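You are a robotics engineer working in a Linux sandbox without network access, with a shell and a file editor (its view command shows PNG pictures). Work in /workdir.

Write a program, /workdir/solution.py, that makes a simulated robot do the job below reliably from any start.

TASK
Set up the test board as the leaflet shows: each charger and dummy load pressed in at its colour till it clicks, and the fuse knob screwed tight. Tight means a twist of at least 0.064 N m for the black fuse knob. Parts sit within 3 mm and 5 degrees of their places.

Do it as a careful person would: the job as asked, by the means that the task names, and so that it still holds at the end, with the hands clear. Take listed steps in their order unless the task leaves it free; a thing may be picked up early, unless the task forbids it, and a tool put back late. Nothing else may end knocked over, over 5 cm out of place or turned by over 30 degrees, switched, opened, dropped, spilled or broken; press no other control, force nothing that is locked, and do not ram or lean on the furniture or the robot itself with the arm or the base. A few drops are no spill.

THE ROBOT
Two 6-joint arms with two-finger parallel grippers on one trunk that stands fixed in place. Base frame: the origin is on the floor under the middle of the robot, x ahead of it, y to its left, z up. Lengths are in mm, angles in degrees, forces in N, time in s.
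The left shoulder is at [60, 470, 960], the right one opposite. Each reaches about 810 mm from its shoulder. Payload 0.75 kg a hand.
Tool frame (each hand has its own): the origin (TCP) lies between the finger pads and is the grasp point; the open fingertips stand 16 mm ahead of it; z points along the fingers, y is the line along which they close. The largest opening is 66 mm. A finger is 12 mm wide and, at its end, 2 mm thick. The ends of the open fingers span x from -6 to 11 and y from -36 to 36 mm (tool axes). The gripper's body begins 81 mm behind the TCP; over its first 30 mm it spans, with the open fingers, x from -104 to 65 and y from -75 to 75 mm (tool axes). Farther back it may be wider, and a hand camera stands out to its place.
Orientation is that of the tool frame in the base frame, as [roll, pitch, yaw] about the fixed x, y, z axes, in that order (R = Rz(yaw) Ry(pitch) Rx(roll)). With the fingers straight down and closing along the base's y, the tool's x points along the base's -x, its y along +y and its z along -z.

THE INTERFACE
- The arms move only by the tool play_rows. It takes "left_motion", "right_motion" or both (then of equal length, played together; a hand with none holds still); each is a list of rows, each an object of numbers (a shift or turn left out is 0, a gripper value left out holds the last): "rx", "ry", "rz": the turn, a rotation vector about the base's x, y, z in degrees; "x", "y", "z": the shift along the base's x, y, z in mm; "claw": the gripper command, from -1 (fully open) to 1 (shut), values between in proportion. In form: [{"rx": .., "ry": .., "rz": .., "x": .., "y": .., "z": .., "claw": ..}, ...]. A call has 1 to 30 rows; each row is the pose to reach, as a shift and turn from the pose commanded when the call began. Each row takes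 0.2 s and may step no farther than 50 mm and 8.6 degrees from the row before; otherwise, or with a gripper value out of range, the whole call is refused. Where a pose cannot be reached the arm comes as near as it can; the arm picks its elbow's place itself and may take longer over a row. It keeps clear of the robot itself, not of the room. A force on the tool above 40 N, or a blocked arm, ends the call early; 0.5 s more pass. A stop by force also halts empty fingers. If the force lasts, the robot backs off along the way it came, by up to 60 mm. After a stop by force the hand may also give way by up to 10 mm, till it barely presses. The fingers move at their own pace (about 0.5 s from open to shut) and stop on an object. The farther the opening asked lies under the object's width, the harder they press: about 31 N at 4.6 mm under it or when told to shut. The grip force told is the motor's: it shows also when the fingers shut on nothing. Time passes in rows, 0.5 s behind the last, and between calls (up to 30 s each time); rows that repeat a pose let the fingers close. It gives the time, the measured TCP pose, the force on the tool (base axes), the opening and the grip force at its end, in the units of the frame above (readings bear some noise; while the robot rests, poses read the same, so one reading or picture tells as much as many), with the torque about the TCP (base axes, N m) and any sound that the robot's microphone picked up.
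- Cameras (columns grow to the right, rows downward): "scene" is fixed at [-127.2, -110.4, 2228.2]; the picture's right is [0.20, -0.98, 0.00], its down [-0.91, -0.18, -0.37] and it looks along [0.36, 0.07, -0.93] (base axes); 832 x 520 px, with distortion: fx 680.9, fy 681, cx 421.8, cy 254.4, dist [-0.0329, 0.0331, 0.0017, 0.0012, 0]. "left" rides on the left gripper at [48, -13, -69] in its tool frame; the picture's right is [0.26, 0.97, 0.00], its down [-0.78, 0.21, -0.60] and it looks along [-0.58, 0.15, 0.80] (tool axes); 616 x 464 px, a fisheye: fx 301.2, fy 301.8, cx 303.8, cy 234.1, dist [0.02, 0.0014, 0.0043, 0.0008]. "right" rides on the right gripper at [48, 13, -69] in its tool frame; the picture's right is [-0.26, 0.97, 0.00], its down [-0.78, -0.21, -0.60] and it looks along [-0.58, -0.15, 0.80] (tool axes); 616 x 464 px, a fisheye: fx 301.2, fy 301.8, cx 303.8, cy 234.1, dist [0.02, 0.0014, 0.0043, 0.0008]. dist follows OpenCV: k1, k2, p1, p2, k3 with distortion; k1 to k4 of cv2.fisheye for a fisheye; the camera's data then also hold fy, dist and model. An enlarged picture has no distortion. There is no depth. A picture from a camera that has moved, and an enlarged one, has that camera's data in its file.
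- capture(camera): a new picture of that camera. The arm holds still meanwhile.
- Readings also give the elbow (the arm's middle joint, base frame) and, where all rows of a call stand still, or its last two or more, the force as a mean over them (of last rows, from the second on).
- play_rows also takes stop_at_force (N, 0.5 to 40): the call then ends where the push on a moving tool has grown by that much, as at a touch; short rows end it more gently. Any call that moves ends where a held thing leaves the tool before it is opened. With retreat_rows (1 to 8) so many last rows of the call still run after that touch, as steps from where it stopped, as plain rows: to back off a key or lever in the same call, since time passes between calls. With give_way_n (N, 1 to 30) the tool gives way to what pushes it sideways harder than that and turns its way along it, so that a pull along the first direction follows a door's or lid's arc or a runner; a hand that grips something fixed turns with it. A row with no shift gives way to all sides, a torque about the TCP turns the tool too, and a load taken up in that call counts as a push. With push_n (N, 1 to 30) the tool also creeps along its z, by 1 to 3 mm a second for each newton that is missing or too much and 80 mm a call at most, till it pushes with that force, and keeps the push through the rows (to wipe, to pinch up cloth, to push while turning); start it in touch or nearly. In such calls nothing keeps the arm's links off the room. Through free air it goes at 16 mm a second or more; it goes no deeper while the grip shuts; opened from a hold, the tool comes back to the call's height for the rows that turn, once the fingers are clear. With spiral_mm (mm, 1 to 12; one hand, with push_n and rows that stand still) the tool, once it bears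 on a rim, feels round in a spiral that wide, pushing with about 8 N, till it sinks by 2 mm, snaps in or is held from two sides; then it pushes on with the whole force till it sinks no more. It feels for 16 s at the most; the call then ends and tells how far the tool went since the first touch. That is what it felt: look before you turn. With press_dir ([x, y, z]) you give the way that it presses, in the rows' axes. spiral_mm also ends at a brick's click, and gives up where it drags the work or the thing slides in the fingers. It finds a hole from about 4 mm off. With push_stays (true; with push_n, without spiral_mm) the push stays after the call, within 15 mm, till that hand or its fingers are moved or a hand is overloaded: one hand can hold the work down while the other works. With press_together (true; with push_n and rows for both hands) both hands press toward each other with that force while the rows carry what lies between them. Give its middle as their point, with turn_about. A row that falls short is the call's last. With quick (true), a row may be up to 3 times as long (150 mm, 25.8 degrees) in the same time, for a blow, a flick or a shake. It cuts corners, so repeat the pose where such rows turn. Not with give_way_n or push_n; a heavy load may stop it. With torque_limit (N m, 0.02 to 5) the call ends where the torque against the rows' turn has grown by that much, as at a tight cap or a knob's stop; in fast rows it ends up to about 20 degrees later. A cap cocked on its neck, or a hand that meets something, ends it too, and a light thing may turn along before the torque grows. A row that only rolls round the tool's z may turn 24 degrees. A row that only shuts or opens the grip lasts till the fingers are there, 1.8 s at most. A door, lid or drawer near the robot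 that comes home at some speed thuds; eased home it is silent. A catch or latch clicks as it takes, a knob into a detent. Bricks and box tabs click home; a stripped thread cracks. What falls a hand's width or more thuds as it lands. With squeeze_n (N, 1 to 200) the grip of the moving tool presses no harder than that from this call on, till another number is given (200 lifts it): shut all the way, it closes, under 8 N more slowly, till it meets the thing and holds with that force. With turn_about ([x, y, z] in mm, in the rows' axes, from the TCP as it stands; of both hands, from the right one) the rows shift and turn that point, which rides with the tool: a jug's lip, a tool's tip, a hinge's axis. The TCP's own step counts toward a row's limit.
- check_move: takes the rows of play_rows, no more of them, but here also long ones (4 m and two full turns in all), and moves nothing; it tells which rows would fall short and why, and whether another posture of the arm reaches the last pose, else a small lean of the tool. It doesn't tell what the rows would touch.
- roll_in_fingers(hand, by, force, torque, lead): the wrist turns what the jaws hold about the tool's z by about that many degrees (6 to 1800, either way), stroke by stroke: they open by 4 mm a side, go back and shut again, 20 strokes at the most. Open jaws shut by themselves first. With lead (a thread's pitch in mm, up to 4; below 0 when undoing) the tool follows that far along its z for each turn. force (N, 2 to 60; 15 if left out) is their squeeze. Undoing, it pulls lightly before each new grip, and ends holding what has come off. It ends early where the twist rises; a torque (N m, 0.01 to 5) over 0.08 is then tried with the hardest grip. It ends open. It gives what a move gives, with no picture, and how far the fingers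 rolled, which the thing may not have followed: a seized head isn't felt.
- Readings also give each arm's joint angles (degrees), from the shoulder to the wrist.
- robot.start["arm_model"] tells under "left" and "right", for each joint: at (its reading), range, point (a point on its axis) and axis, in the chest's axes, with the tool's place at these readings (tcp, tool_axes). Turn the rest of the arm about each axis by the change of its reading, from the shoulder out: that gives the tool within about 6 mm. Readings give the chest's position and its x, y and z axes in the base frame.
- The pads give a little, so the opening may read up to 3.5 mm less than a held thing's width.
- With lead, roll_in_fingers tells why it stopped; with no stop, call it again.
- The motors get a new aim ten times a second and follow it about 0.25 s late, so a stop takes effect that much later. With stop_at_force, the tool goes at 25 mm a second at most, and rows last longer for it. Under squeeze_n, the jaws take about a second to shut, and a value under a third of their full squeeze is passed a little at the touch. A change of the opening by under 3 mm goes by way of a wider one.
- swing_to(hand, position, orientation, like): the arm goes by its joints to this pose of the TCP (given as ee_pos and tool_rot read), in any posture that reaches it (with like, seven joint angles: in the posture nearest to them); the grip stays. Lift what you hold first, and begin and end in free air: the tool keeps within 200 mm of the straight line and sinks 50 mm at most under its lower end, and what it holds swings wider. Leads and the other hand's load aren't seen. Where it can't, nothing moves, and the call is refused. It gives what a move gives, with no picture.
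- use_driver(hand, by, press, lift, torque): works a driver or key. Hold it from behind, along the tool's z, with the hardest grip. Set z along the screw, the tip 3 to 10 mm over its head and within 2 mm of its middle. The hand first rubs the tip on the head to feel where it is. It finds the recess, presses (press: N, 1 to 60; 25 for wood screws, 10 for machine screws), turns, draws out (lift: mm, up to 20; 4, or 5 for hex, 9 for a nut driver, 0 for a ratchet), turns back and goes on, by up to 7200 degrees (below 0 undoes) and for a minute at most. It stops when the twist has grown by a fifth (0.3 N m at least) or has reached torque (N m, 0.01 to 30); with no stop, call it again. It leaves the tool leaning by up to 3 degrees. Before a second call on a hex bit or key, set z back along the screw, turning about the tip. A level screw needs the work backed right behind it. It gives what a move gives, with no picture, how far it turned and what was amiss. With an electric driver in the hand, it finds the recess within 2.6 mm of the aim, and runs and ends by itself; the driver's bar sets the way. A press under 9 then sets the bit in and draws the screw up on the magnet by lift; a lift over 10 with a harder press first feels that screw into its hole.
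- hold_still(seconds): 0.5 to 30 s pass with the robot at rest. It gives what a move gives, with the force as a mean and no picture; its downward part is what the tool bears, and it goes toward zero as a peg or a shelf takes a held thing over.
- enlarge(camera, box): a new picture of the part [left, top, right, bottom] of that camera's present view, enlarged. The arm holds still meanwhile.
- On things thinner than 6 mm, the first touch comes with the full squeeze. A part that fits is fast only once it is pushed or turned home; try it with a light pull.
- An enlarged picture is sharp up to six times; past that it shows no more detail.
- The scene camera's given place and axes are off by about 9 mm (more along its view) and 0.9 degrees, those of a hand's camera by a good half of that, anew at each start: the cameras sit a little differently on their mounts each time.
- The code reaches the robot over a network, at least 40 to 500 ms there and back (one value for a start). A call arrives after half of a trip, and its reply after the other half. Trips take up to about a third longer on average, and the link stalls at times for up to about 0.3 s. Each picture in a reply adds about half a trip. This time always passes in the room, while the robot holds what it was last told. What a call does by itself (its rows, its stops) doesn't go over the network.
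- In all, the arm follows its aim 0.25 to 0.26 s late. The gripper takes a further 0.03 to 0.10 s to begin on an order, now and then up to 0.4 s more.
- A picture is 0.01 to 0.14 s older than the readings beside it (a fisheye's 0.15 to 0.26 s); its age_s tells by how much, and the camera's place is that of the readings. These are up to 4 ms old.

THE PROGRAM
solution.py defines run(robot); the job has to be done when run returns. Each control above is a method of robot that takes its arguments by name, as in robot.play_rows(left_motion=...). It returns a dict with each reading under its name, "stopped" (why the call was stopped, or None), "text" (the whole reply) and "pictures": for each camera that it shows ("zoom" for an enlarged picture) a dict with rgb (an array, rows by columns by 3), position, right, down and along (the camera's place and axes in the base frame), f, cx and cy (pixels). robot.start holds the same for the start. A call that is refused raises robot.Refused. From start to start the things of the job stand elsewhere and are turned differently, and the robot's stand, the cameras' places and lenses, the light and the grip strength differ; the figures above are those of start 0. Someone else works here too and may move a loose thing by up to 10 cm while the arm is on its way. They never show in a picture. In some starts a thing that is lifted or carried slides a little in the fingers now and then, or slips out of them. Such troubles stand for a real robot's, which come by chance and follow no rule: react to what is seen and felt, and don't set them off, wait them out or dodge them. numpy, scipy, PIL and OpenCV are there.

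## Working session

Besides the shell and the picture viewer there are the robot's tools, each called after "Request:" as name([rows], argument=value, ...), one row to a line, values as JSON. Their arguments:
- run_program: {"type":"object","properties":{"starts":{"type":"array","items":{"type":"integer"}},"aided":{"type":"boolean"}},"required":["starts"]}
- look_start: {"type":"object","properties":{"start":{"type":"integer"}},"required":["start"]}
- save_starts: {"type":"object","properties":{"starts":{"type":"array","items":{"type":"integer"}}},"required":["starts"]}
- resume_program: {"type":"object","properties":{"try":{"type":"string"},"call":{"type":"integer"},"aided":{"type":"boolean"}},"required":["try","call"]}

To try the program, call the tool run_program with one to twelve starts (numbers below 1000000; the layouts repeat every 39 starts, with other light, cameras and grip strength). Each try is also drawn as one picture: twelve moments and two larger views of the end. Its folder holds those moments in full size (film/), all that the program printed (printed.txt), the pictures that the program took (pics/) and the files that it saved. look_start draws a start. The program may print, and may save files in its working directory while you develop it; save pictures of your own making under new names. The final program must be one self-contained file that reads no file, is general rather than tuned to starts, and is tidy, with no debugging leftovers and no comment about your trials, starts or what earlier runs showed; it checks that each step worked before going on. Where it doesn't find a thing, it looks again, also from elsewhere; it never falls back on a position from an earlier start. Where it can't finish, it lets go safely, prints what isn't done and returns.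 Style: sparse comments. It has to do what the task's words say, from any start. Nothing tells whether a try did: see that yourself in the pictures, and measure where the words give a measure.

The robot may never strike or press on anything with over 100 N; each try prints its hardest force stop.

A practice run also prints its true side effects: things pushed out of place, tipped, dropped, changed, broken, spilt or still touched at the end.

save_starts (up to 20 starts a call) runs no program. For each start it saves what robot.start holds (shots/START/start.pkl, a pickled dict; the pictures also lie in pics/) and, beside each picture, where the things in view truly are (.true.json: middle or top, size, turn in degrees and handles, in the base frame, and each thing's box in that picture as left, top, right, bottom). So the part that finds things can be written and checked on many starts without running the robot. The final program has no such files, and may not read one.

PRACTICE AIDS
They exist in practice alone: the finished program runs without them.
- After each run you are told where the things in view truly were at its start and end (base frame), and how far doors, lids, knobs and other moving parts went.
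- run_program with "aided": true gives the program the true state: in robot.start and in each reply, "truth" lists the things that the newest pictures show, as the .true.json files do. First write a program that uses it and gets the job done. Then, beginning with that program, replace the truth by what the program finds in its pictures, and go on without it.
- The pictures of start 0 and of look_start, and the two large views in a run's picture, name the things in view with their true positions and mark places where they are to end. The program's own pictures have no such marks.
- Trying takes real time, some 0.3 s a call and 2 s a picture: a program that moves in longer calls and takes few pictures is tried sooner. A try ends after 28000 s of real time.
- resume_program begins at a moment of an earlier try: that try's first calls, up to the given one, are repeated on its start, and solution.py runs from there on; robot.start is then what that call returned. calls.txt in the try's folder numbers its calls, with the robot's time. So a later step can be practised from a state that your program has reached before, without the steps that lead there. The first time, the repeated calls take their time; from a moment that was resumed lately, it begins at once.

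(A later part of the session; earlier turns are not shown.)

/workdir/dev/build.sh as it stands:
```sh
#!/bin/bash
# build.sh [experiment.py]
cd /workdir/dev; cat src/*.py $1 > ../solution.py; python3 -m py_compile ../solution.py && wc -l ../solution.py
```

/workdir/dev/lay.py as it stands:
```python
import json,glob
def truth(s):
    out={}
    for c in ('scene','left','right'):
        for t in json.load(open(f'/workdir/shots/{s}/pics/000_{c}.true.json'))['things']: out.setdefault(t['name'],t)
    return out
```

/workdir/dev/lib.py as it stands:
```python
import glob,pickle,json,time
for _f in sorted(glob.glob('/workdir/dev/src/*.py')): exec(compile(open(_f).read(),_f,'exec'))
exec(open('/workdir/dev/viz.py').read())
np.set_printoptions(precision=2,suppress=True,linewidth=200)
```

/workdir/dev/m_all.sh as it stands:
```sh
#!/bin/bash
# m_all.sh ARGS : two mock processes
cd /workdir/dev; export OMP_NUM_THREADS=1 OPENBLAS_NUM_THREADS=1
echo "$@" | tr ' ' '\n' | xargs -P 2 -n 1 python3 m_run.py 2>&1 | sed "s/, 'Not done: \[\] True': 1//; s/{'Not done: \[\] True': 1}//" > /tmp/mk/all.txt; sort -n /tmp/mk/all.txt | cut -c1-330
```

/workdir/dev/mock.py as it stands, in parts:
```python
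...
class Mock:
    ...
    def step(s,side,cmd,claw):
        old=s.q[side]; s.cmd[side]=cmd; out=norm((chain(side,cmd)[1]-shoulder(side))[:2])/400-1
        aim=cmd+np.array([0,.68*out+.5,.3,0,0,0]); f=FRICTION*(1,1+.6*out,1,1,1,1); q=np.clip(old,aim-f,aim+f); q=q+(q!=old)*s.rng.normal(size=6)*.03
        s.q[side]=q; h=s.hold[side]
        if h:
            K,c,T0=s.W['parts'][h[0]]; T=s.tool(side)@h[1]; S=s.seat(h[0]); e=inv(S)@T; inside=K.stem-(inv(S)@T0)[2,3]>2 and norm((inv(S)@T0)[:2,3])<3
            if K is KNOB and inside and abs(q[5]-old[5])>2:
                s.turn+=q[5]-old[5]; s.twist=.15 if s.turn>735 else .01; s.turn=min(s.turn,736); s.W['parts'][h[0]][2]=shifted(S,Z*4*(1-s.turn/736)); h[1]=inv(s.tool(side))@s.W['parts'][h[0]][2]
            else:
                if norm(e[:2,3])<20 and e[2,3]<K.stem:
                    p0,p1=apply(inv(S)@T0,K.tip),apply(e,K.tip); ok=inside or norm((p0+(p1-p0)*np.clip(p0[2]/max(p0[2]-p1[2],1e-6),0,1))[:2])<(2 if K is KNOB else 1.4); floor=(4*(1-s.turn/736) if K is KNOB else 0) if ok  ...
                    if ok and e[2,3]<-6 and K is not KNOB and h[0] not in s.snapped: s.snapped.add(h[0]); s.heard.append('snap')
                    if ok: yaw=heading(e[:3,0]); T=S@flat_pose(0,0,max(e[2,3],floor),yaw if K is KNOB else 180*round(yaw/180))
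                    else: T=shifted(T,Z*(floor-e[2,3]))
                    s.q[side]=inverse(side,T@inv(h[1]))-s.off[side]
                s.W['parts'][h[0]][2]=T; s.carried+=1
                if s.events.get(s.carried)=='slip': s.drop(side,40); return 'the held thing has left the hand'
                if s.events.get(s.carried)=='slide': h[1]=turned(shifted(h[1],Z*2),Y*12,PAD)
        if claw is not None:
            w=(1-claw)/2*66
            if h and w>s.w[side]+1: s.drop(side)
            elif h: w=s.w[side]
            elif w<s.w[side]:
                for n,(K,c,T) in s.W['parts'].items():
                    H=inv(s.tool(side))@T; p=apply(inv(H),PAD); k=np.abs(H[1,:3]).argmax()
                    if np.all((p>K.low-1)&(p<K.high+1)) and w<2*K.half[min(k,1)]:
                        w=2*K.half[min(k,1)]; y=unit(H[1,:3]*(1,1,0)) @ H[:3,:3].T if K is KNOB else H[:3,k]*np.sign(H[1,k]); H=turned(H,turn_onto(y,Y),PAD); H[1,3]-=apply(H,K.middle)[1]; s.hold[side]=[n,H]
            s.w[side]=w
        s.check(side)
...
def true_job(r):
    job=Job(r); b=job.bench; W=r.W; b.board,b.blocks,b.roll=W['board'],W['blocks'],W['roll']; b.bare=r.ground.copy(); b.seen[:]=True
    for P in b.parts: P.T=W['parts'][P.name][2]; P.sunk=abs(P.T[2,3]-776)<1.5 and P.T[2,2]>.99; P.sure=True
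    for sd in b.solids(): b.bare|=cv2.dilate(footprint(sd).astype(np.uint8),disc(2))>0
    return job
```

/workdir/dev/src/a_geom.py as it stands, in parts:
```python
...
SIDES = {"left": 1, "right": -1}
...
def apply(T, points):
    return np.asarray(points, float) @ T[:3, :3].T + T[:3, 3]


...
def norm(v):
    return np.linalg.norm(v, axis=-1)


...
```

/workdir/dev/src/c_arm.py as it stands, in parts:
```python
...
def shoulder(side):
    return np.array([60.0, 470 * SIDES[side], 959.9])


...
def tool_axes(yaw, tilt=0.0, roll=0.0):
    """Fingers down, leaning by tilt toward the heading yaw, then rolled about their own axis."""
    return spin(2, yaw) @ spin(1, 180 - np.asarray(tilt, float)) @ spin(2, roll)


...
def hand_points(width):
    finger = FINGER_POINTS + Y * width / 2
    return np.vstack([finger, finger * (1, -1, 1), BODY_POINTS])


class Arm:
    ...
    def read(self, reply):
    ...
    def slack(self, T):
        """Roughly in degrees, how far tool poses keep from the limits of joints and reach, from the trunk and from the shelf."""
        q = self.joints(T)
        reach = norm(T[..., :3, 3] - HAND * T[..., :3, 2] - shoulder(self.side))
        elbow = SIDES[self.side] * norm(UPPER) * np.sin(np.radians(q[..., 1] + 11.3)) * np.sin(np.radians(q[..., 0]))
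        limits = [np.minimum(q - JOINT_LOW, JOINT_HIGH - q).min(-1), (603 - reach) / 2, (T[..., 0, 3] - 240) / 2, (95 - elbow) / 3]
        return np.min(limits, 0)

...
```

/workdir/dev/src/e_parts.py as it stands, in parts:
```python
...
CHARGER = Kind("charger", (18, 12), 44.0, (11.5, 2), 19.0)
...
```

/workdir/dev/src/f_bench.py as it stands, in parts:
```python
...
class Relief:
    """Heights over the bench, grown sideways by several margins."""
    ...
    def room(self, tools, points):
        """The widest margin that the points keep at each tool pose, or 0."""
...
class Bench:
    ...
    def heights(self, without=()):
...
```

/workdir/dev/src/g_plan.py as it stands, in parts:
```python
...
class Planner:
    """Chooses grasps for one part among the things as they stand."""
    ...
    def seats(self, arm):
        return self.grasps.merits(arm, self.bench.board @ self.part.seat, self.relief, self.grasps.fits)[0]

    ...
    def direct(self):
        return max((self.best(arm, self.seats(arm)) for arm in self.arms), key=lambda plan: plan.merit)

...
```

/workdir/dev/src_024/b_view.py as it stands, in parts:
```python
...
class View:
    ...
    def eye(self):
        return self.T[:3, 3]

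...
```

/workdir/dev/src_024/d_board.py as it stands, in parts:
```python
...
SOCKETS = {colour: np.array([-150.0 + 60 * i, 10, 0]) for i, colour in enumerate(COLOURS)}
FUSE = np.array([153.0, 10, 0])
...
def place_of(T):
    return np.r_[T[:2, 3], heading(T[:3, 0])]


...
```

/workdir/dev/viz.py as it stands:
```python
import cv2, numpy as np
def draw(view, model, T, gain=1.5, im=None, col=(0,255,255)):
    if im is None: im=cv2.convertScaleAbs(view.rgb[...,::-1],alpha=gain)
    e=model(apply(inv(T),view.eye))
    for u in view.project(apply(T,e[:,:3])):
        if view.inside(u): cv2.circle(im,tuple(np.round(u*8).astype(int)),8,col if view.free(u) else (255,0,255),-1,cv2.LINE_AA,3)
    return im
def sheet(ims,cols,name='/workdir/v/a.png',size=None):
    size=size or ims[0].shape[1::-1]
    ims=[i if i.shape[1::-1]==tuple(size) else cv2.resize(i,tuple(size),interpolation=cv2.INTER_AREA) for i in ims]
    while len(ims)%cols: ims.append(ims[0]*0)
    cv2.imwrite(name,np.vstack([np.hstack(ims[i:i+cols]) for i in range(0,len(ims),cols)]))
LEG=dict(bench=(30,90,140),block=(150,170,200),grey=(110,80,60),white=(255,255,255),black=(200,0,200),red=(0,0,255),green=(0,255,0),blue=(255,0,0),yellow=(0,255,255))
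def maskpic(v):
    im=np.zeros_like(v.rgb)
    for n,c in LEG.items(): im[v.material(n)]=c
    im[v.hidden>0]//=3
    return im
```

```bash
sort -n /tmp/mk/all.txt | cut -c1-330; ps aux | grep m_run | head
```

```text
0 BAD cpu 54 t 810 pics 67 push 2 grips 19  {'fingers did not close on white charger': 8, "Not done: ['white charger', 'white load'] True": 1}
1 BAD cpu 70 t 960 pics 67 push 9 grips 19  {'fingers did not close on green charger': 8, "Not done: ['green charger', 'green load'] True": 1}
2 OK  cpu 29 t 620 pics 44 push 1 grips 12 {'block': 1} 
3 BAD cpu 104 t 952 pics 78 push 3 grips 29  {'fingers did not close on yellow charger': 8, 'fingers did not close on white charger': 8, 'fingers did not close on blue charger': 8, "Not done: ['white charger', 'blue charger', 'yellow charger', 'white load', 'blue load', 'yellow load'] True": 1}
4 BAD cpu 89 t 1112 pics 80 push 12 grips 25  {'fingers did not close on white charger': 7, 'fingers did not close on blue charger': 8, "Not done: ['blue charger', 'blue load'] True": 1}
5 OK  cpu 36 t 713 pics 53 push 4 grips 13  
6 BAD cpu 44 t 724 pics 55 push 2 grips 18 {'block': 6} {'fingers did not close on blue charger': 8, "Not done: ['blue charger', 'blue load'] True": 1}
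7 BAD cpu 55 t 699 pics 54 push 4 grips 17 {'block': 9} {'fingers did not close on white charger': 8, "Not done: ['white charger', 'white load'] True": 1}
8 BAD cpu 61 t 798 pics 59 push 4 grips 18  {'fingers did not close on blue charger': 8, "Not done: ['blue charger', 'blue load'] True": 1}
9 BAD cpu 43 t 702 pics 59 push 0 grips 19  {'fingers did not close on green charger': 8, "Not done: ['green charger', 'green load'] True": 1}
10 BAD cpu 50 t 747 pics 59 push 1 grips 19  {'fingers did not close on blue charger': 8, "Not done: ['blue charger', 'blue load'] True": 1}
11 BAD cpu 50 t 693 pics 56 push 1 grips 18  {'fingers did not close on yellow charger': 8, "Not done: ['yellow charger', 'yellow load'] True": 1}
12 OK  cpu 35 t 668 pics 48 push 2 grips 13  
13 BAD cpu 86 t 820 pics 67 push 1 grips 24  {'fingers did not close on white charger': 8, 'fingers did not close on blue charger': 8, "Not done: ['white charger', 'blue charger', 'white load', 'blue load'] True": 1}
14 OK  cpu 66 t 967 pics 61 push 13 grips 13 {'table': 7} 
15 BAD cpu 80 t 1101 pics 80 push 9 grips 24  {'fingers did not close on yellow charger': 4, 'fingers did not close on blue charger': 8, 'there is no way to mount black knob': 1, 'black knob did not go home': 1, "Not done: ['blue charger', 'blue load'] True": 1}
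16 OK  cpu 37 t 739 pics 55 push 3 grips 15  {'fingers did not close on blue charger': 1}
17 BAD cpu 44 t 746 pics 60 push 2 grips 19  {'fingers did not close on blue charger': 8, "Not done: ['blue charger', 'blue load'] True": 1}
18 OK  cpu 63 t 812 pics 55 push 8 grips 13  
19 OK  cpu 32 t 602 pics 45 push 1 grips 12  
agent     5616  0.0  0.0   4320  2688 ?        S    23:28   0:00 grep m_run
```

```bash
cd /workdir/dev; grep -h gripped /tmp/mk/7/trace.txt | cut -c1-100 | sed -n '4,6p'; python3 - <<'E'
s=open('mock.py').read()
s=s.replace("and w<2*K.half[min(k,1)]:\n                        w=2*K.half[min(k,1)];","and w<(K.high-K.low)[k]:\n                        w=(K.high-K.low)[k];")
open('mock.py','w').write(s)
E
./build.sh x_trace.py; nohup ./m_all.sh 0 1 3 4 6 7 8 9 10 11 13 15 17 $(seq 20 38) > /tmp/mk/log.txt 2>&1 &
```

```text
294 gripped blue charger 0.17 35.00 36 55 7.92 [ -6.98 45.38 83.99 -47.83 41.18 -87.44]
336 gripped white charger 0.11 23.00 44 90 17.53 [ 5.97 28.01 107.8 -0. 44.2 107.67]
353 gripped white charger 0.15 23.00 44 90 20.09 [ 5.91 28.03 107.84 0. 44.13 107.81]
2008 ../solution.py
```

Request:
run_program(starts=[85])

```text
start 85: the program ran to its end; ended at 1540 s after 736 calls; force stops 0; side effects: none; picture: runs/027_start85/film.png
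truly, at the start (base frame, mm): test board middle [470.0, 137.0, 772.0], turned -1.0 degrees; red charger middle [508.0, 382.0, 788.0], turned -87.0 degrees; red dummy load middle [409.0, -245.0, 792.0], turned -103.0 degrees; white charger middle [449.0, 513.0, 762.0], turned -117.0 degrees; white dummy load middle [553.0, -207.0, 792.0], turned -103.0 degrees; blue charger middle [605.0, 279.0, 762.0], turned -155.0 degrees; blue dummy load middle [424.0, -178.0, 792.0], turned -103.0 degrees; yellow charger middle [504.0, 450.0, 788.0], turned -87.0 degrees; yellow dummy load middle [473.0, -259.0, 792.0], turned -103.0 degrees; green charger middle [442.0, 379.0, 788.0], turned -87.0 degrees; green dummy load middle [488.0, -193.0, 792.0], turned -103.0 degrees; black fuse knob middle [538.0, -274.0, 775.0], turned -103.0 degrees; load block middle [481.0, -226.0, 763.0], turned -103.0 degrees; charger block middle [506.0, 416.0, 763.0], turned -87.0 degrees
truly, at the end (base frame, mm): test board middle [427.0, 102.0, 772.0], turned -33.0 degrees; red charger middle [307.0, 193.0, 808.0], turned -33.0 degrees; red dummy load middle [307.0, 193.0, 856.0], turned 147.0 degrees; white charger middle [357.0, 159.0, 808.0], turned -33.0 degrees; white dummy load middle [358.0, 159.0, 856.0], turned -32.0 degrees; blue charger middle [407.0, 126.0, 808.0], turned -33.0 degrees; blue dummy load middle [407.0, 126.0, 855.0], turned -34.0 degrees; yellow charger middle [457.0, 93.0, 808.0], turned -33.0 degrees; yellow dummy load middle [457.0, 94.0, 855.0], turned -33.0 degrees; green charger middle [506.0, 61.0, 808.0], turned -33.0 degrees; green dummy load middle [505.0, 62.0, 856.0], turned -34.0 degrees; black fuse knob middle [560.0, 26.0, 799.0], turned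 0.0 degrees; free end of the full spare tape roll middle [324.0, 789.0, 984.0], turned to 0.0 degrees (shut -10.0, open 178.0); full spare tape roll middle [310.0, 850.0, 984.0], turned -90.0 degrees; twelve volt two amp adapter box lid middle [100.0, 864.0, 1008.0], turned to -0.0 degrees (shut 0.0, open 170.0); twelve volt two amp adapter box middle [100.0, 860.0, 984.0], turned -87.0 degrees
truly, parts that move: free end of the full spare tape roll turns from -10 (shut) to 178 (open) degrees: 0 at the start, 0 to 0 on the way, 0 at the end; twelve volt two amp adapter box lid turns from 0 (shut) to 170 (open) degrees: -0 at the start, -0 to -0 on the way, -0 at the end; flat adapter box lid turns from 0 (shut) to 170 (open) degrees: -0 at the start, -0 to -0 on the way, -0 at the end; gashed adapter box lid turns from 0 (shut) to 170 (open) degrees: -0 at the start, -0 to -0 on the way, -0 at the end; long box lid turns from 0 (shut) to 170 (open) degrees: -0 at the start, -0 to -0 on the way, -0 at the end; small flat box lid turns from 0 (shut) to 170 (open) degrees: -0 at the start, -0 to -0 on the way, -0 at the end
Trying again: the yellow load is no longer where it was
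Trying again: the white load is no longer where it was
Trying again: the red load is no longer where it was
Trying again: the yellow load is no longer where it was
Trying again: the white load is no longer where it was
Trying again: the red load is no longer where it was
Trying again: the blue load is no longer where it was
Trying again: the blue load is no longer where it was
Trying again: the knob is out of reach
Trying again: the knob is out of reach
Trying again: the knob is out of reach
Trying again: the knob is out of reach
Trying again: the knob is out of reach
Trying again: the knob is out of reach
Trying again: the knob is out of reach
Trying again: the knob is out of reach
Not done: [] False
```

```bash
cd /workdir/runs/027_start85; cut -c1-175 trace.txt | awk '/shove|route|found|expected|TROUBLE|STOP|advance/' | head -120
```

```text
121 --- advance wall 186 cpu 51
146 route 9.22 [(1, 2), (7, 5), (6, 3)]
158 shove 0.90 0.85 0.70 [ 6.3 -20.2 0.6] [ 1.82 -0.74 1.5 0.54 0.66 -0.39] [-2.46 1.98 -2.76] None
160 shove 1.75 1.69 0.80 [ 2.8 -18.3 2. ] [ 2.45 -0.5 1.45 0.66 0.59 -0.25] [-3.08 2.41 -1.63] None
163 shove 2 1.90 0.92 [ 2. -19.8 4.1] [ 2.93 -0.27 1.45 1.11 0.93 -0.21] [-4.74 2.87 -0.93] None
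166 expected [462.28 193.33 -15.63]
169 found [471.18 188.48 -16.35]
188 shove 0.90 0.37 0.70 [-6.2 16.2 4. ] [-6.41 -0.4 -1.39 -0.91 0.47 0.08] [-25.53 -7.19 -37.79] None
190 STOP stopped in row 8 (left hand): the arm was blocked (hand on something outside); the commanded pose is now the measured one
190 shove 1.27 0.57 1.00 [ 3.1 -0.7 -1.3] [0. 0. 0. 0. 0. 0.] [-33.43 -8.7 -38.51] stopped in row 8 (left hand): the arm was blocked (hand on something outside); the commanded
193 expected [462.25 175.63 -20.89]
196 found [466.02 175.9 -20.72]
196 route 6.00 [(7, 5), (6, 3)]
209 shove 0.90 0.29 0.70 [-5.7 15.9 3.8] [-6.93 0.72 -0.45 -1.21 0.37 0.04] [-29.3 -8.31 -38.26] None
211 STOP stopped in row 7 (left hand): the arm was blocked (hand on something outside); the commanded pose is now the measured one
211 shove 1.19 0.49 1.05 [ 4.9 -1.1 -1.9] [0. 0. 0. 0. 0. 0.] [-32.96 -9.94 -38.22] stopped in row 7 (left hand): the arm was blocked (hand on something outside); the commande
214 expected [457.46 165.28 -24.68]
217 found [461.06 164.39 -24.73]
217 route 6.00 [(7, 5), (6, 3)]
230 shove 0.90 0.28 0.70 [-1.1 15. 1.9] [-7.28 0.94 -0.87 -1.01 0.74 -0.21] [-29.88 -7.35 -36.94] None
232 STOP stopped in row 7 (left hand): the arm was blocked (hand on something outside); the commanded pose is now the measured one
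232 shove 1.18 0.47 1.05 [ 2.8 -1.3 -1.4] [0. 0. 0. 0. 0. 0.] [-33.58 -8.74 -37.41] stopped in row 7 (left hand): the arm was blocked (hand on something outside); the commande
235 expected [452.19 154.8 -28.52]
239 found [454.9 154.42 -28.56]
239 route 6.00 [(7, 4), (6, 3)]
252 shove 0.90 0.28 0.70 [-5.9 17.7 3.2] [-7.17 0.78 -0.51 -1.23 0.48 0.04] [-29.7 -7.82 -36.03] None
254 STOP stopped in row 7 (left hand): the arm was blocked (hand on something outside); the commanded pose is now the measured one
254 shove 1.18 0.52 1.05 [ 0.9 0.1 -0.5] [0. 0. 0. 0. 0. 0.] [-31.52 -8.56 -36.85] stopped in row 7 (left hand): the arm was blocked (hand on something outside); the commanded
257 expected [444.44 144.6 -32.72]
261 found [448.15 143.9 -32.82]
261 route 6.00 [(7, 4), (6, 3)]
273 shove 0.90 0.26 0.70 [ 2. 14.3 3.1] [-7.14 0.83 -0.56 -0.99 0.91 -0.01] [-30.82 -7.08 -34.92] None
275 STOP stopped in row 7 (left hand): the arm was blocked (hand on something outside); the commanded pose is now the measured one
275 shove 1.16 0.47 1.06 [ 2.9 -2.1 -1.7] [0. 0. 0. 0. 0. 0.] [-32.93 -8.75 -37.66] stopped in row 7 (left hand): the arm was blocked (hand on something outside); the commande
278 expected [438.13 135.75 -36.56]
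281 found [439.79 135.79 -36.57]
281 route 6.00 [(7, 4), (6, 3)]
293 shove 0.90 0.24 0.70 [-5.3 17.9 4.8] [-6.95 1.06 -0.66 -1.39 0.9 0.03] [-31.51 -10.05 -35.6 ] None
295 STOP stopped in row 8 (left hand): the arm was blocked (hand on something outside); the commanded pose is now the measured one
295 shove 1.14 0.51 1.08 [ 6.5 -3.8 -0.9] [0. 0. 0. 0. 0. 0.] [-29.98 -9.71 -37.28] stopped in row 8 (left hand): the arm was blocked (hand on something outside); the commande
298 expected [428.34 127.7 -40.64]
301 found [432.73 124.16 -40.76]
301 route 6.00 [(7, 3), (6, 3)]
313 shove 0.90 0.23 0.70 [9.3 8.3 2.4] [-7.01 1.07 -0.31 -1.02 1.15 -0.14] [-31.68 -10.1 -34.77] None
315 STOP stopped in row 8 (left hand): the arm was blocked (hand on something outside); the commanded pose is now the measured one
315 shove 1.13 0.54 1.08 [-5. 2.7 0.4] [0. 0. 0. 0. 0. 0.] [-28.23 -11.82 -37.08] stopped in row 8 (left hand): the arm was blocked (hand on something outside); the commanded 
318 expected [420.02 116.54 -45.06]
321 found [422.94 115.24 -45.2 ]
321 route 6.00 [(7, 3), (6, 3)]
333 shove 0.90 0.29 0.70 [6.3 9.6 3.3] [-6.77 0.95 -0.44 0.97 2.17 -0.76] [-29.17 -9.22 -31.71] None
335 STOP stopped in row 8 (left hand): the arm was blocked (hand on something outside); the commanded pose is now the measured one
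335 shove 1.19 0.66 1.05 [-0.8 1.5 -1.2] [0. 0. 0. 0. 0. 0.] [-24.88 -11.45 -35.37] stopped in row 8 (left hand): the arm was blocked (hand on something outside); the commande
338 expected [406.51 107.23 -50.5 ]
341 found [410.45 104.57 -50.68]
341 route 6.00 [(7, 3), (6, 2)]
353 shove 0.90 0.31 0.70 [ 8.9 10.3 2.2] [-6.88 0.73 -0.02 -0.28 2.03 -0.04] [-27.88 -11.18 -35.01] None
355 STOP stopped in row 8 (left hand): the arm was blocked (hand on something outside); the commanded pose is now the measured one
355 shove 1.21 0.70 1.05 [ 0.5 -0.8 -0.9] [0. 0. 0. 0. 0. 0.] [-24.22 -12.37 -36.51] stopped in row 8 (left hand): the arm was blocked (hand on something outside); the command
358 expected [392.39 97.87 -56.27]
362 found [396.57 94.33 -56.46]
362 route 7.42 [(2, 1), (7, 1)]
376 shove 0.90 0.72 0.70 [18.3 3.5 4. ] [-3.58 2.32 1.39 -1.96 -1.22 -0.71] [-8.87 -0.8 1.01] None
378 shove 1 0.84 1.05 [18.4 7.2 7.3] [-4.29 2.67 1.34 -2.75 -1.26 -0.1 ] [-7.66 -2.16 1.84] None
381 shove 1 0.93 1.35 [18.9 7.1 7.8] [-4.6 3.01 1.13 -2.66 -1.16 -0.09] [-3.38 -4.15 2.26] None
384 expected [372.61 85.08 -49.01]
387 found [377.09 81.85 -48.65]
398 shove 0.90 0.27 0.70 [ 5.5 10.9 1.3] [-7.09 0.78 0.13 -2.05 0.47 0.32] [-30.03 -10.96 -37.72] None
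400 STOP stopped in row 7 (left hand): the arm was blocked (hand on something outside); the commanded pose is now the measured one
400 shove 1 0.37 1.07 [ 7. -6.2 -1.6] [0. 0. 0. 0. 0. 0.] [-29.96 -9.5 -37.52] stopped in row 7 (left hand): the arm was blocked (hand on something outside); the commanded pos
403 expected [367.72 77.74 -51.62]
406 found [369.37 77.13 -51.68]
406 route 18.02 [(8, 1), (4, 1), (7, 1), (8, 1), (2, 1)]
424 shove 0.90 1.01 0.70 [-16.6 17.5 3.4] [-0.79 1.42 -1.6 -4.96 -1.57 3.01] [ 2.81 8.02 -19.45] None
428 expected [384.75 57.68 -51.66]
433 found [384.62 58.58 -52.17]
448 shove 0.90 0.97 0.70 [-15. -16.9 4.2] [-0.18 -1.13 -1.84 -1.09 -1.35 0.29] [ 3.1 14.77 -15.01] None
452 expected [398.8 81.14 -44.44]
460 found [404.33 74.82 -43.6 ]
470 shove 0.90 0.28 0.70 [ 2.8 14.4 4.5] [-6.79 1.18 -0.99 -0.33 1.59 0.6 ] [-29.22 -13.71 -40.07] None
473 STOP stopped in row 8 (left hand): the arm was blocked (hand on something outside); the commanded pose is now the measured one
473 shove 1 0.59 1.02 [ 5.9 -4. -2.5] [0. 0. 0. 0. 0. 0.] [-19.46 -12.54 -40.76] stopped in row 8 (left hand): the arm was blocked (hand on something outside); the commanded p
476 expected [390.01 67.24 -48.3 ]
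479 found [393.45 66.02 -48.42]
479 route 6.48 [(4, 1), (7, 4)]
495 shove 0.90 0.98 0.70 [-15.7 -18.1 3.3] [ 0.19 -1.27 -2.23 0.25 -0.78 -1.09] [ 3.56 15.69 -14.29] None
498 expected [406.23 89.71 -40.61]
507 found [411.99 84.05 -39.72]
507 route 6.81 [(4, 1), (7, 3)]
524 shove 0.90 1.05 0.70 [-15.6 -19.8 1.9] [ 1.31 -1.35 -1.67 0.29 -1.37 -0.35] [ 6.97 11.65 -11.12] None
527 expected [421.57 111.3 -31.33]
535 found [429.09 106.29 -30.34]
546 shove 0.90 0.16 0.70 [ 2.3 15.1 2.4] [-7.32 1.45 -1.06 -2.08 0.52 0.11] [-34.98 -10.23 -38.11] None
548 STOP stopped in row 6 (left hand): the arm was blocked (hand on something outside); the commanded pose is now the measured one
548 shove 1.06 0.18 1.09 [ 1.4 -0.2 0. ] [0. 0. 0. 0. 0. 0.] [-42.17 -11.38 -37.88] stopped in row 6 (left hand): the arm was blocked (hand on something outside); the commande
551 expected [425.51 102.97 -31.76]
554 found [426.61 102.66 -31.75]
554 route 9.00 [(1, 1), (7, 3), (6, 3)]
567 shove 0.90 0.85 0.70 [ -2.4 -15.4 -4.7] [ 3.11 1.3 0.08 1.24 -0.15 -0.56] [ -2.39 13.22 -34.43] None
569 shove 1 1.01 0.78 [ -3.5 -16.2 -4.6] [ 3.05 1.4 -0.16 1.02 0.07 -0.29] [ 0.63 13.21 -34.48] None
573 expected [435.99 128.95 -39.85]
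577 found [441.77 122.9 -40.44]
587 shove 0.90 0.32 0.70 [-3.3 14.9 5.2] [-7.08 0.92 -0.63 0.53 1.56 -0.2 ] [-27.14 -13.37 -37.95] None
589 STOP stopped in row 8 (left hand): the arm was blocked (hand on something outside); the commanded pose is now the measured one
589 shove 1.22 0.63 1.01 [ 7.3 -4.1 -2.7] [0. 0. 0. 0. 0. 0.] [-28.01 -14.02 -40.69] stopped in row 8 (left hand): the arm was blocked (hand on something outside); the command
593 expected [426.92 114.01 -45.46]
596 found [430.27 111.51 -45.77]
596 route 7.40 [(3, 1), (7, 2)]
608 shove 0.90 0.56 0.70 [12.9 12.5 3.9] [-5.02 1.72 -0.09 -2.44 -1.99 -0.75] [-16.29 9.42 12.72] None
610 shove 1 0.85 1.29 [ 7.7 18.6 8.5] [-5.51 1.95 -0.34 -2.74 -2.48 -0.9 ] [-6.92 10.4 15.24] None
613 shove 1 0.94 1.54 [ 6. 18.3 5.8] [-5.63 2.11 -0.55 -2.96 -2.3 -0.84] [-2.61 10.99 16.21] None
616 expected [418.92 88.06 -38.21]
618 found [417.72 92.61 -38.57]
630 shove 0.90 0.35 0.70 [ 2.5 17.4 5.9] [-7.25 1.22 -0.85 -0.04 1.25 -0.16] [-26.02 -10.44 -36.57] None
632 STOP stopped in row 8 (left hand): the arm was blocked (hand on something outside); the commanded pose is now the measured one
632 shove 1.25 0.72 0.99 [ 8.6 -5.2 -2.8] [0. 0. 0. 0. 0. 0.] [-25.22 -11.43 -40.61] stopped in row 8 (left hand): the arm was blocked (hand on something outside); the command
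636 expected [400.97 81.99 -44.33]
639 found [405.26 79.71 -44.41]
639 route 15.00 [(7, 1), (4, 5), (1, 1), (6, 5), (6, 3)]
654 shove 0.90 0.33 0.70 [-1.8 14.5 4.7] [-7.37 1.44 -1.32 -0.08 1.76 -0.18] [-26.66 -13.19 -37.53] None
656 STOP stopped in row 8 (left hand): the arm was blocked (hand on something outside); the commanded pose is now the measured one
```

```bash
cat /tmp/mk/log.txt; sort -n /tmp/mk/all.txt | wc -l
```

```text
0 OK  cpu 51 t 814 pics 66 push 2 grips 16  
1 OK  cpu 65 t 907 pics 59 push 9 grips 14  
3 BAD cpu 77 t 817 pics 68 push 3 grips 13  {'blue load is no longer where it was': 8, "Not done: ['blue load'] True": 1}
4 OK  cpu 87 t 927 pics 59 push 12 grips 13  
6 OK  cpu 40 t 632 pics 47 push 2 grips 13 {'block': 6} 
7 OK  cpu 33 t 645 pics 46 push 4 grips 12 {'block': 6} 
8 OK  cpu 40 t 887 pics 65 push 4 grips 17  
9 OK  cpu 20 t 571 pics 44 push 0 grips 12  
10 OK  cpu 32 t 642 pics 47 push 1 grips 13  
11 OK  cpu 36 t 643 pics 48 push 1 grips 13  
13 OK  cpu 35 t 676 pics 51 push 1 grips 14  
15 OK  cpu 59 t 971 pics 66 push 9 grips 16  {'there is no way to mount black knob': 3}
17 OK  cpu 39 t 788 pics 62 push 2 grips 17  
20 OK  cpu 55 t 832 pics 59 push 6 grips 15 {'table': 7} {'there is no way to mount black knob': 6}
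21 OK  cpu 40 t 773 pics 53 push 4 grips 14  {'there is no way to mount red charger': 1}
22 OK  cpu 24 t 582 pics 43 push 1 grips 12  
23 OK  cpu 58 t 927 pics 62 push 9 grips 15 {'table': 7} 
24 OK  cpu 30 t 650 pics 47 push 1 grips 13  
25 OK  cpu 22 t 601 pics 49 push 0 grips 14  
26 BAD cpu 116 t 1089 pics 61 push 18 grips 11  {'there is no way to mount blue charger': 8, 'there is no way to mount black knob': 1, "Not done: ['blue charger', 'blue load'] True": 1}
27 OK  cpu 23 t 613 pics 45 push 2 grips 12  
28 OK  cpu 27 t 644 pics 46 push 4 grips 12  
29 OK  cpu 45 t 741 pics 56 push 3 grips 15 {'clutter': 16} {'there is no way to mount blue charger': 2}
30 OK  cpu 48 t 743 pics 54 push 4 grips 14  
31 OK  cpu 48 t 836 pics 69 push 2 grips 19  
32 OK  cpu 109 t 1288 pics 74 push 20 grips 15 {'table': 7} 
33 OK  cpu 40 t 747 pics 53 push 3 grips 14  
34 BAD cpu 41 t 543 pics 41 push 2 grips 10  {'there is no way to mount blue charger': 8, "Not done: ['blue charger', 'blue load'] True": 1}
35 OK  cpu 19 t 571 pics 41 push 1 grips 11  
36 OK  cpu 34 t 726 pics 51 push 1 grips 14  
37 OK  cpu 31 t 684 pics 54 push 1 grips 15  
38 BAD cpu 37 t 576 pics 46 push 2 grips 12  {'there is no way to mount black knob': 8, "Not done: ['black knob'] False": 1}
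32
```

```bash
cd /workdir/dev
cat > t41.py <<'E'
exec(open('lib.py').read()); exec(open('mock.py').read())
import sys
for s in range(39):
    job=true_job(Mock(s)); b=job.bench; B=b.board; out=[]
    r=lambda p:[int(norm((apply(B,p)-shoulder(k))[:2])) for k in SIDES]
    for P in b.parts[:10]:
        p=Planner(b,job.arms,P); d=p.direct(); g=p.grasps
        ok=[(p.seats(a)>-99)&g.fits for a in job.arms]; laid=(g.lean>35)&(g.lean<50)&(g.width==2*P.kind.half[0])
        out.append('.' if d.merit>-99 else 's' if any((o&laid).any() for o in ok) else 'X')
        if P.kind is CHARGER and P.colour=='green':
            for Q in b.parts[:5]: Q.T=B@Q.seat; Q.done=True
    for Q in b.parts[:10]: Q.T=B@Q.seat; Q.done=True
    rel=Relief(b.heights([b.parts[-1]]),(4,),3); best=None
    for tilt in (0,10,18,25,32,40):
        w=0
        for a in job.arms:
            for roll in (0,180):
                R=tool_axes(np.arange(0,720,5.),tilt,roll); T=np.tile(np.eye(4),(len(R),1,1)); T[:,:3,:3]=R; T[:,:3,3]=apply(B,FUSE+Z*11)-R@np.array([4*(tilt>0),0,10])
                ok=(a.slack(T)>1.5)&(rel.room(T,hand_points(36))>0); lab=ndimage.label(ok)[0]
                w=max([w]+[5*(np.sum(lab==k)-1) for k in range(1,lab.max()+1)])
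        if w>=35 and best is None: best=(tilt,w)
    print(s,place_of(B).round(),'fuse',r(FUSE),'red',r(SOCKETS['red']),'green',r(SOCKETS['green']),''.join(out[:5]),''.join(out[5:]),best,flush=True)
E
python3 t41.py
```

```text
0 [ 406.  100. -117.] fuse [585, 515] red [486, 817] green [552, 578] .ss.. X.... (0, np.int64(85))
1 [552.  -7. -12.] fuse [814, 780] red [557, 612] green [758, 738] ..ssX ....X None
2 [ 405.   38. -131.] fuse [608, 461] red [556, 762] green [585, 523] ...s. ..... (0, np.int64(85))
3 [524.  17. 157.] fuse [513, 625] red [793, 730] green [569, 636] Xsss. X.... (0, np.int64(85))
4 [618.  36.  16.] fuse [799, 896] red [621, 627] green [755, 838] .ssXX ...XX None
5 [ 511.   68. -173.] fuse [524, 591] red [718, 812] green [557, 631] Xs.s. Xss.. (0, np.int64(90))
6 [ 534.  -16. -160.] fuse [641, 514] red [761, 792] green [656, 570] XXs.. X.... (0, np.int64(90))
7 [470. 137.  -1.] fuse [650, 833] red [412, 672] green [596, 793] .s... ...ss None
8 [414.  79. -28.] fuse [670, 692] red [385, 667] green [610, 676] ..ss. ..... None
9 [469.  61. 152.] fuse [438, 652] red [725, 701] green [496, 651] ....s ..... (0, np.int64(85))
10 [520. -13. -84.] fuse [798, 574] red [563, 758] green [745, 604] .ss.s ss... (0, np.int64(90))
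11 [518.  -5. -78.] fuse [798, 591] red [544, 753] green [742, 616] ..sss s.... (0, np.int64(85))
12 [ 460.   79. -174.] fuse [485, 579] red [671, 781] green [515, 614] ..s.. ss... (0, np.int64(85))
13 [473.  -2. -70.] fuse [774, 576] red [495, 716] green [715, 595] .sss. s.... (0, np.int64(90))
14 [566.  -2.  68.] fuse [643, 826] red [750, 552] green [655, 767] s.s.. ....s None
15 [547.  21.  25.] fuse [725, 839] red [611, 557] green [692, 779] s.ss. ....s None
16 [ 522.   20. -176.] fuse [563, 562] red [759, 784] green [597, 602] XXs.. XX... (0, np.int64(90))
17 [ 504.  -15. -144.] fuse [668, 483] red [700, 782] green [663, 545] .sss. s.... (0, np.int64(85))
18 [518. -14.  32.] fuse [703, 798] red [643, 504] green [680, 736] ..s.. ..... None
19 [448.  23. 178.] fuse [509, 541] red [708, 719] green [542, 570] X.s.. X.... (0, np.int64(90))
20 [512.   1.  12.] fuse [736, 788] red [576, 542] green [695, 734] .sss. ..... None
21 [568.  98. 164.] fuse [493, 699] red [775, 830] green [550, 717] XX.s. XXXss (0, np.int64(90))
22 [ 449.   91. -175.] fuse [467, 587] red [657, 780] green [497, 620] ..s.. ss... (0, np.int64(90))
23 [521.  22.  28.] fuse [696, 823] red [603, 538] green [666, 762] ..s.s ....s None
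24 [ 445.  -26. -143.] fuse [653, 436] red [657, 733] green [642, 497] s.s.s ..... (0, np.int64(90))
25 [ 459.  -42. -149.] fuse [658, 436] red [693, 728] green [654, 496] ..s.. ..... (0, np.int64(90))
26 [595.  68.  50.] fuse [684, 910] red [668, 608] green [670, 847] ..ss. ...ss None
27 [494.  92. 147.] fuse [426, 704] red [725, 728] green [488, 698] .sss. ...s. (0, np.int64(90))
28 [ 569.   16. -144.] fuse [676, 550] red [737, 851] green [678, 613] ...s. ss... (0, np.int64(90))
29 [ 503.   34. -136.] fuse [646, 517] red [652, 820] green [635, 580] .sss. s.... (0, np.int64(90))
30 [523.  -5. -87.] fuse [790, 573] red [567, 771] green [739, 607] ..sss ss... (0, np.int64(85))
31 [475.  58. 177.] fuse [489, 587] red [709, 760] green [528, 615] Xss.. Xs... (0, np.int64(90))
32 [434.  -1.  37.] fuse [614, 751] red [606, 459] green [600, 689] sss.. ..... (18, np.int64(55))
33 [ 519.    2. -174.] fuse [582, 541] red [764, 774] green [612, 584] XXss. XX... (0, np.int64(90))
34 [503. -28. 173.] fuse [568, 535] red [791, 721] green [609, 566] Xss.. X.... (0, np.int64(90))
35 [406.  -8. 145.] fuse [452, 582] red [736, 591] green [509, 571] .X... ..... (0, np.int64(90))
36 [464. -50. 148.] fuse [522, 561] red [803, 621] green [578, 561] s.s.. ..... (0, np.int64(90))
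37 [461.  92. 164.] fuse [427, 645] red [691, 745] green [478, 655] ...s. Xs... (0, np.int64(90))
38 [502.  77. 159.] fuse [456, 662] red [736, 754] green [512, 671] .sss. X.... (0, np.int64(90))
```

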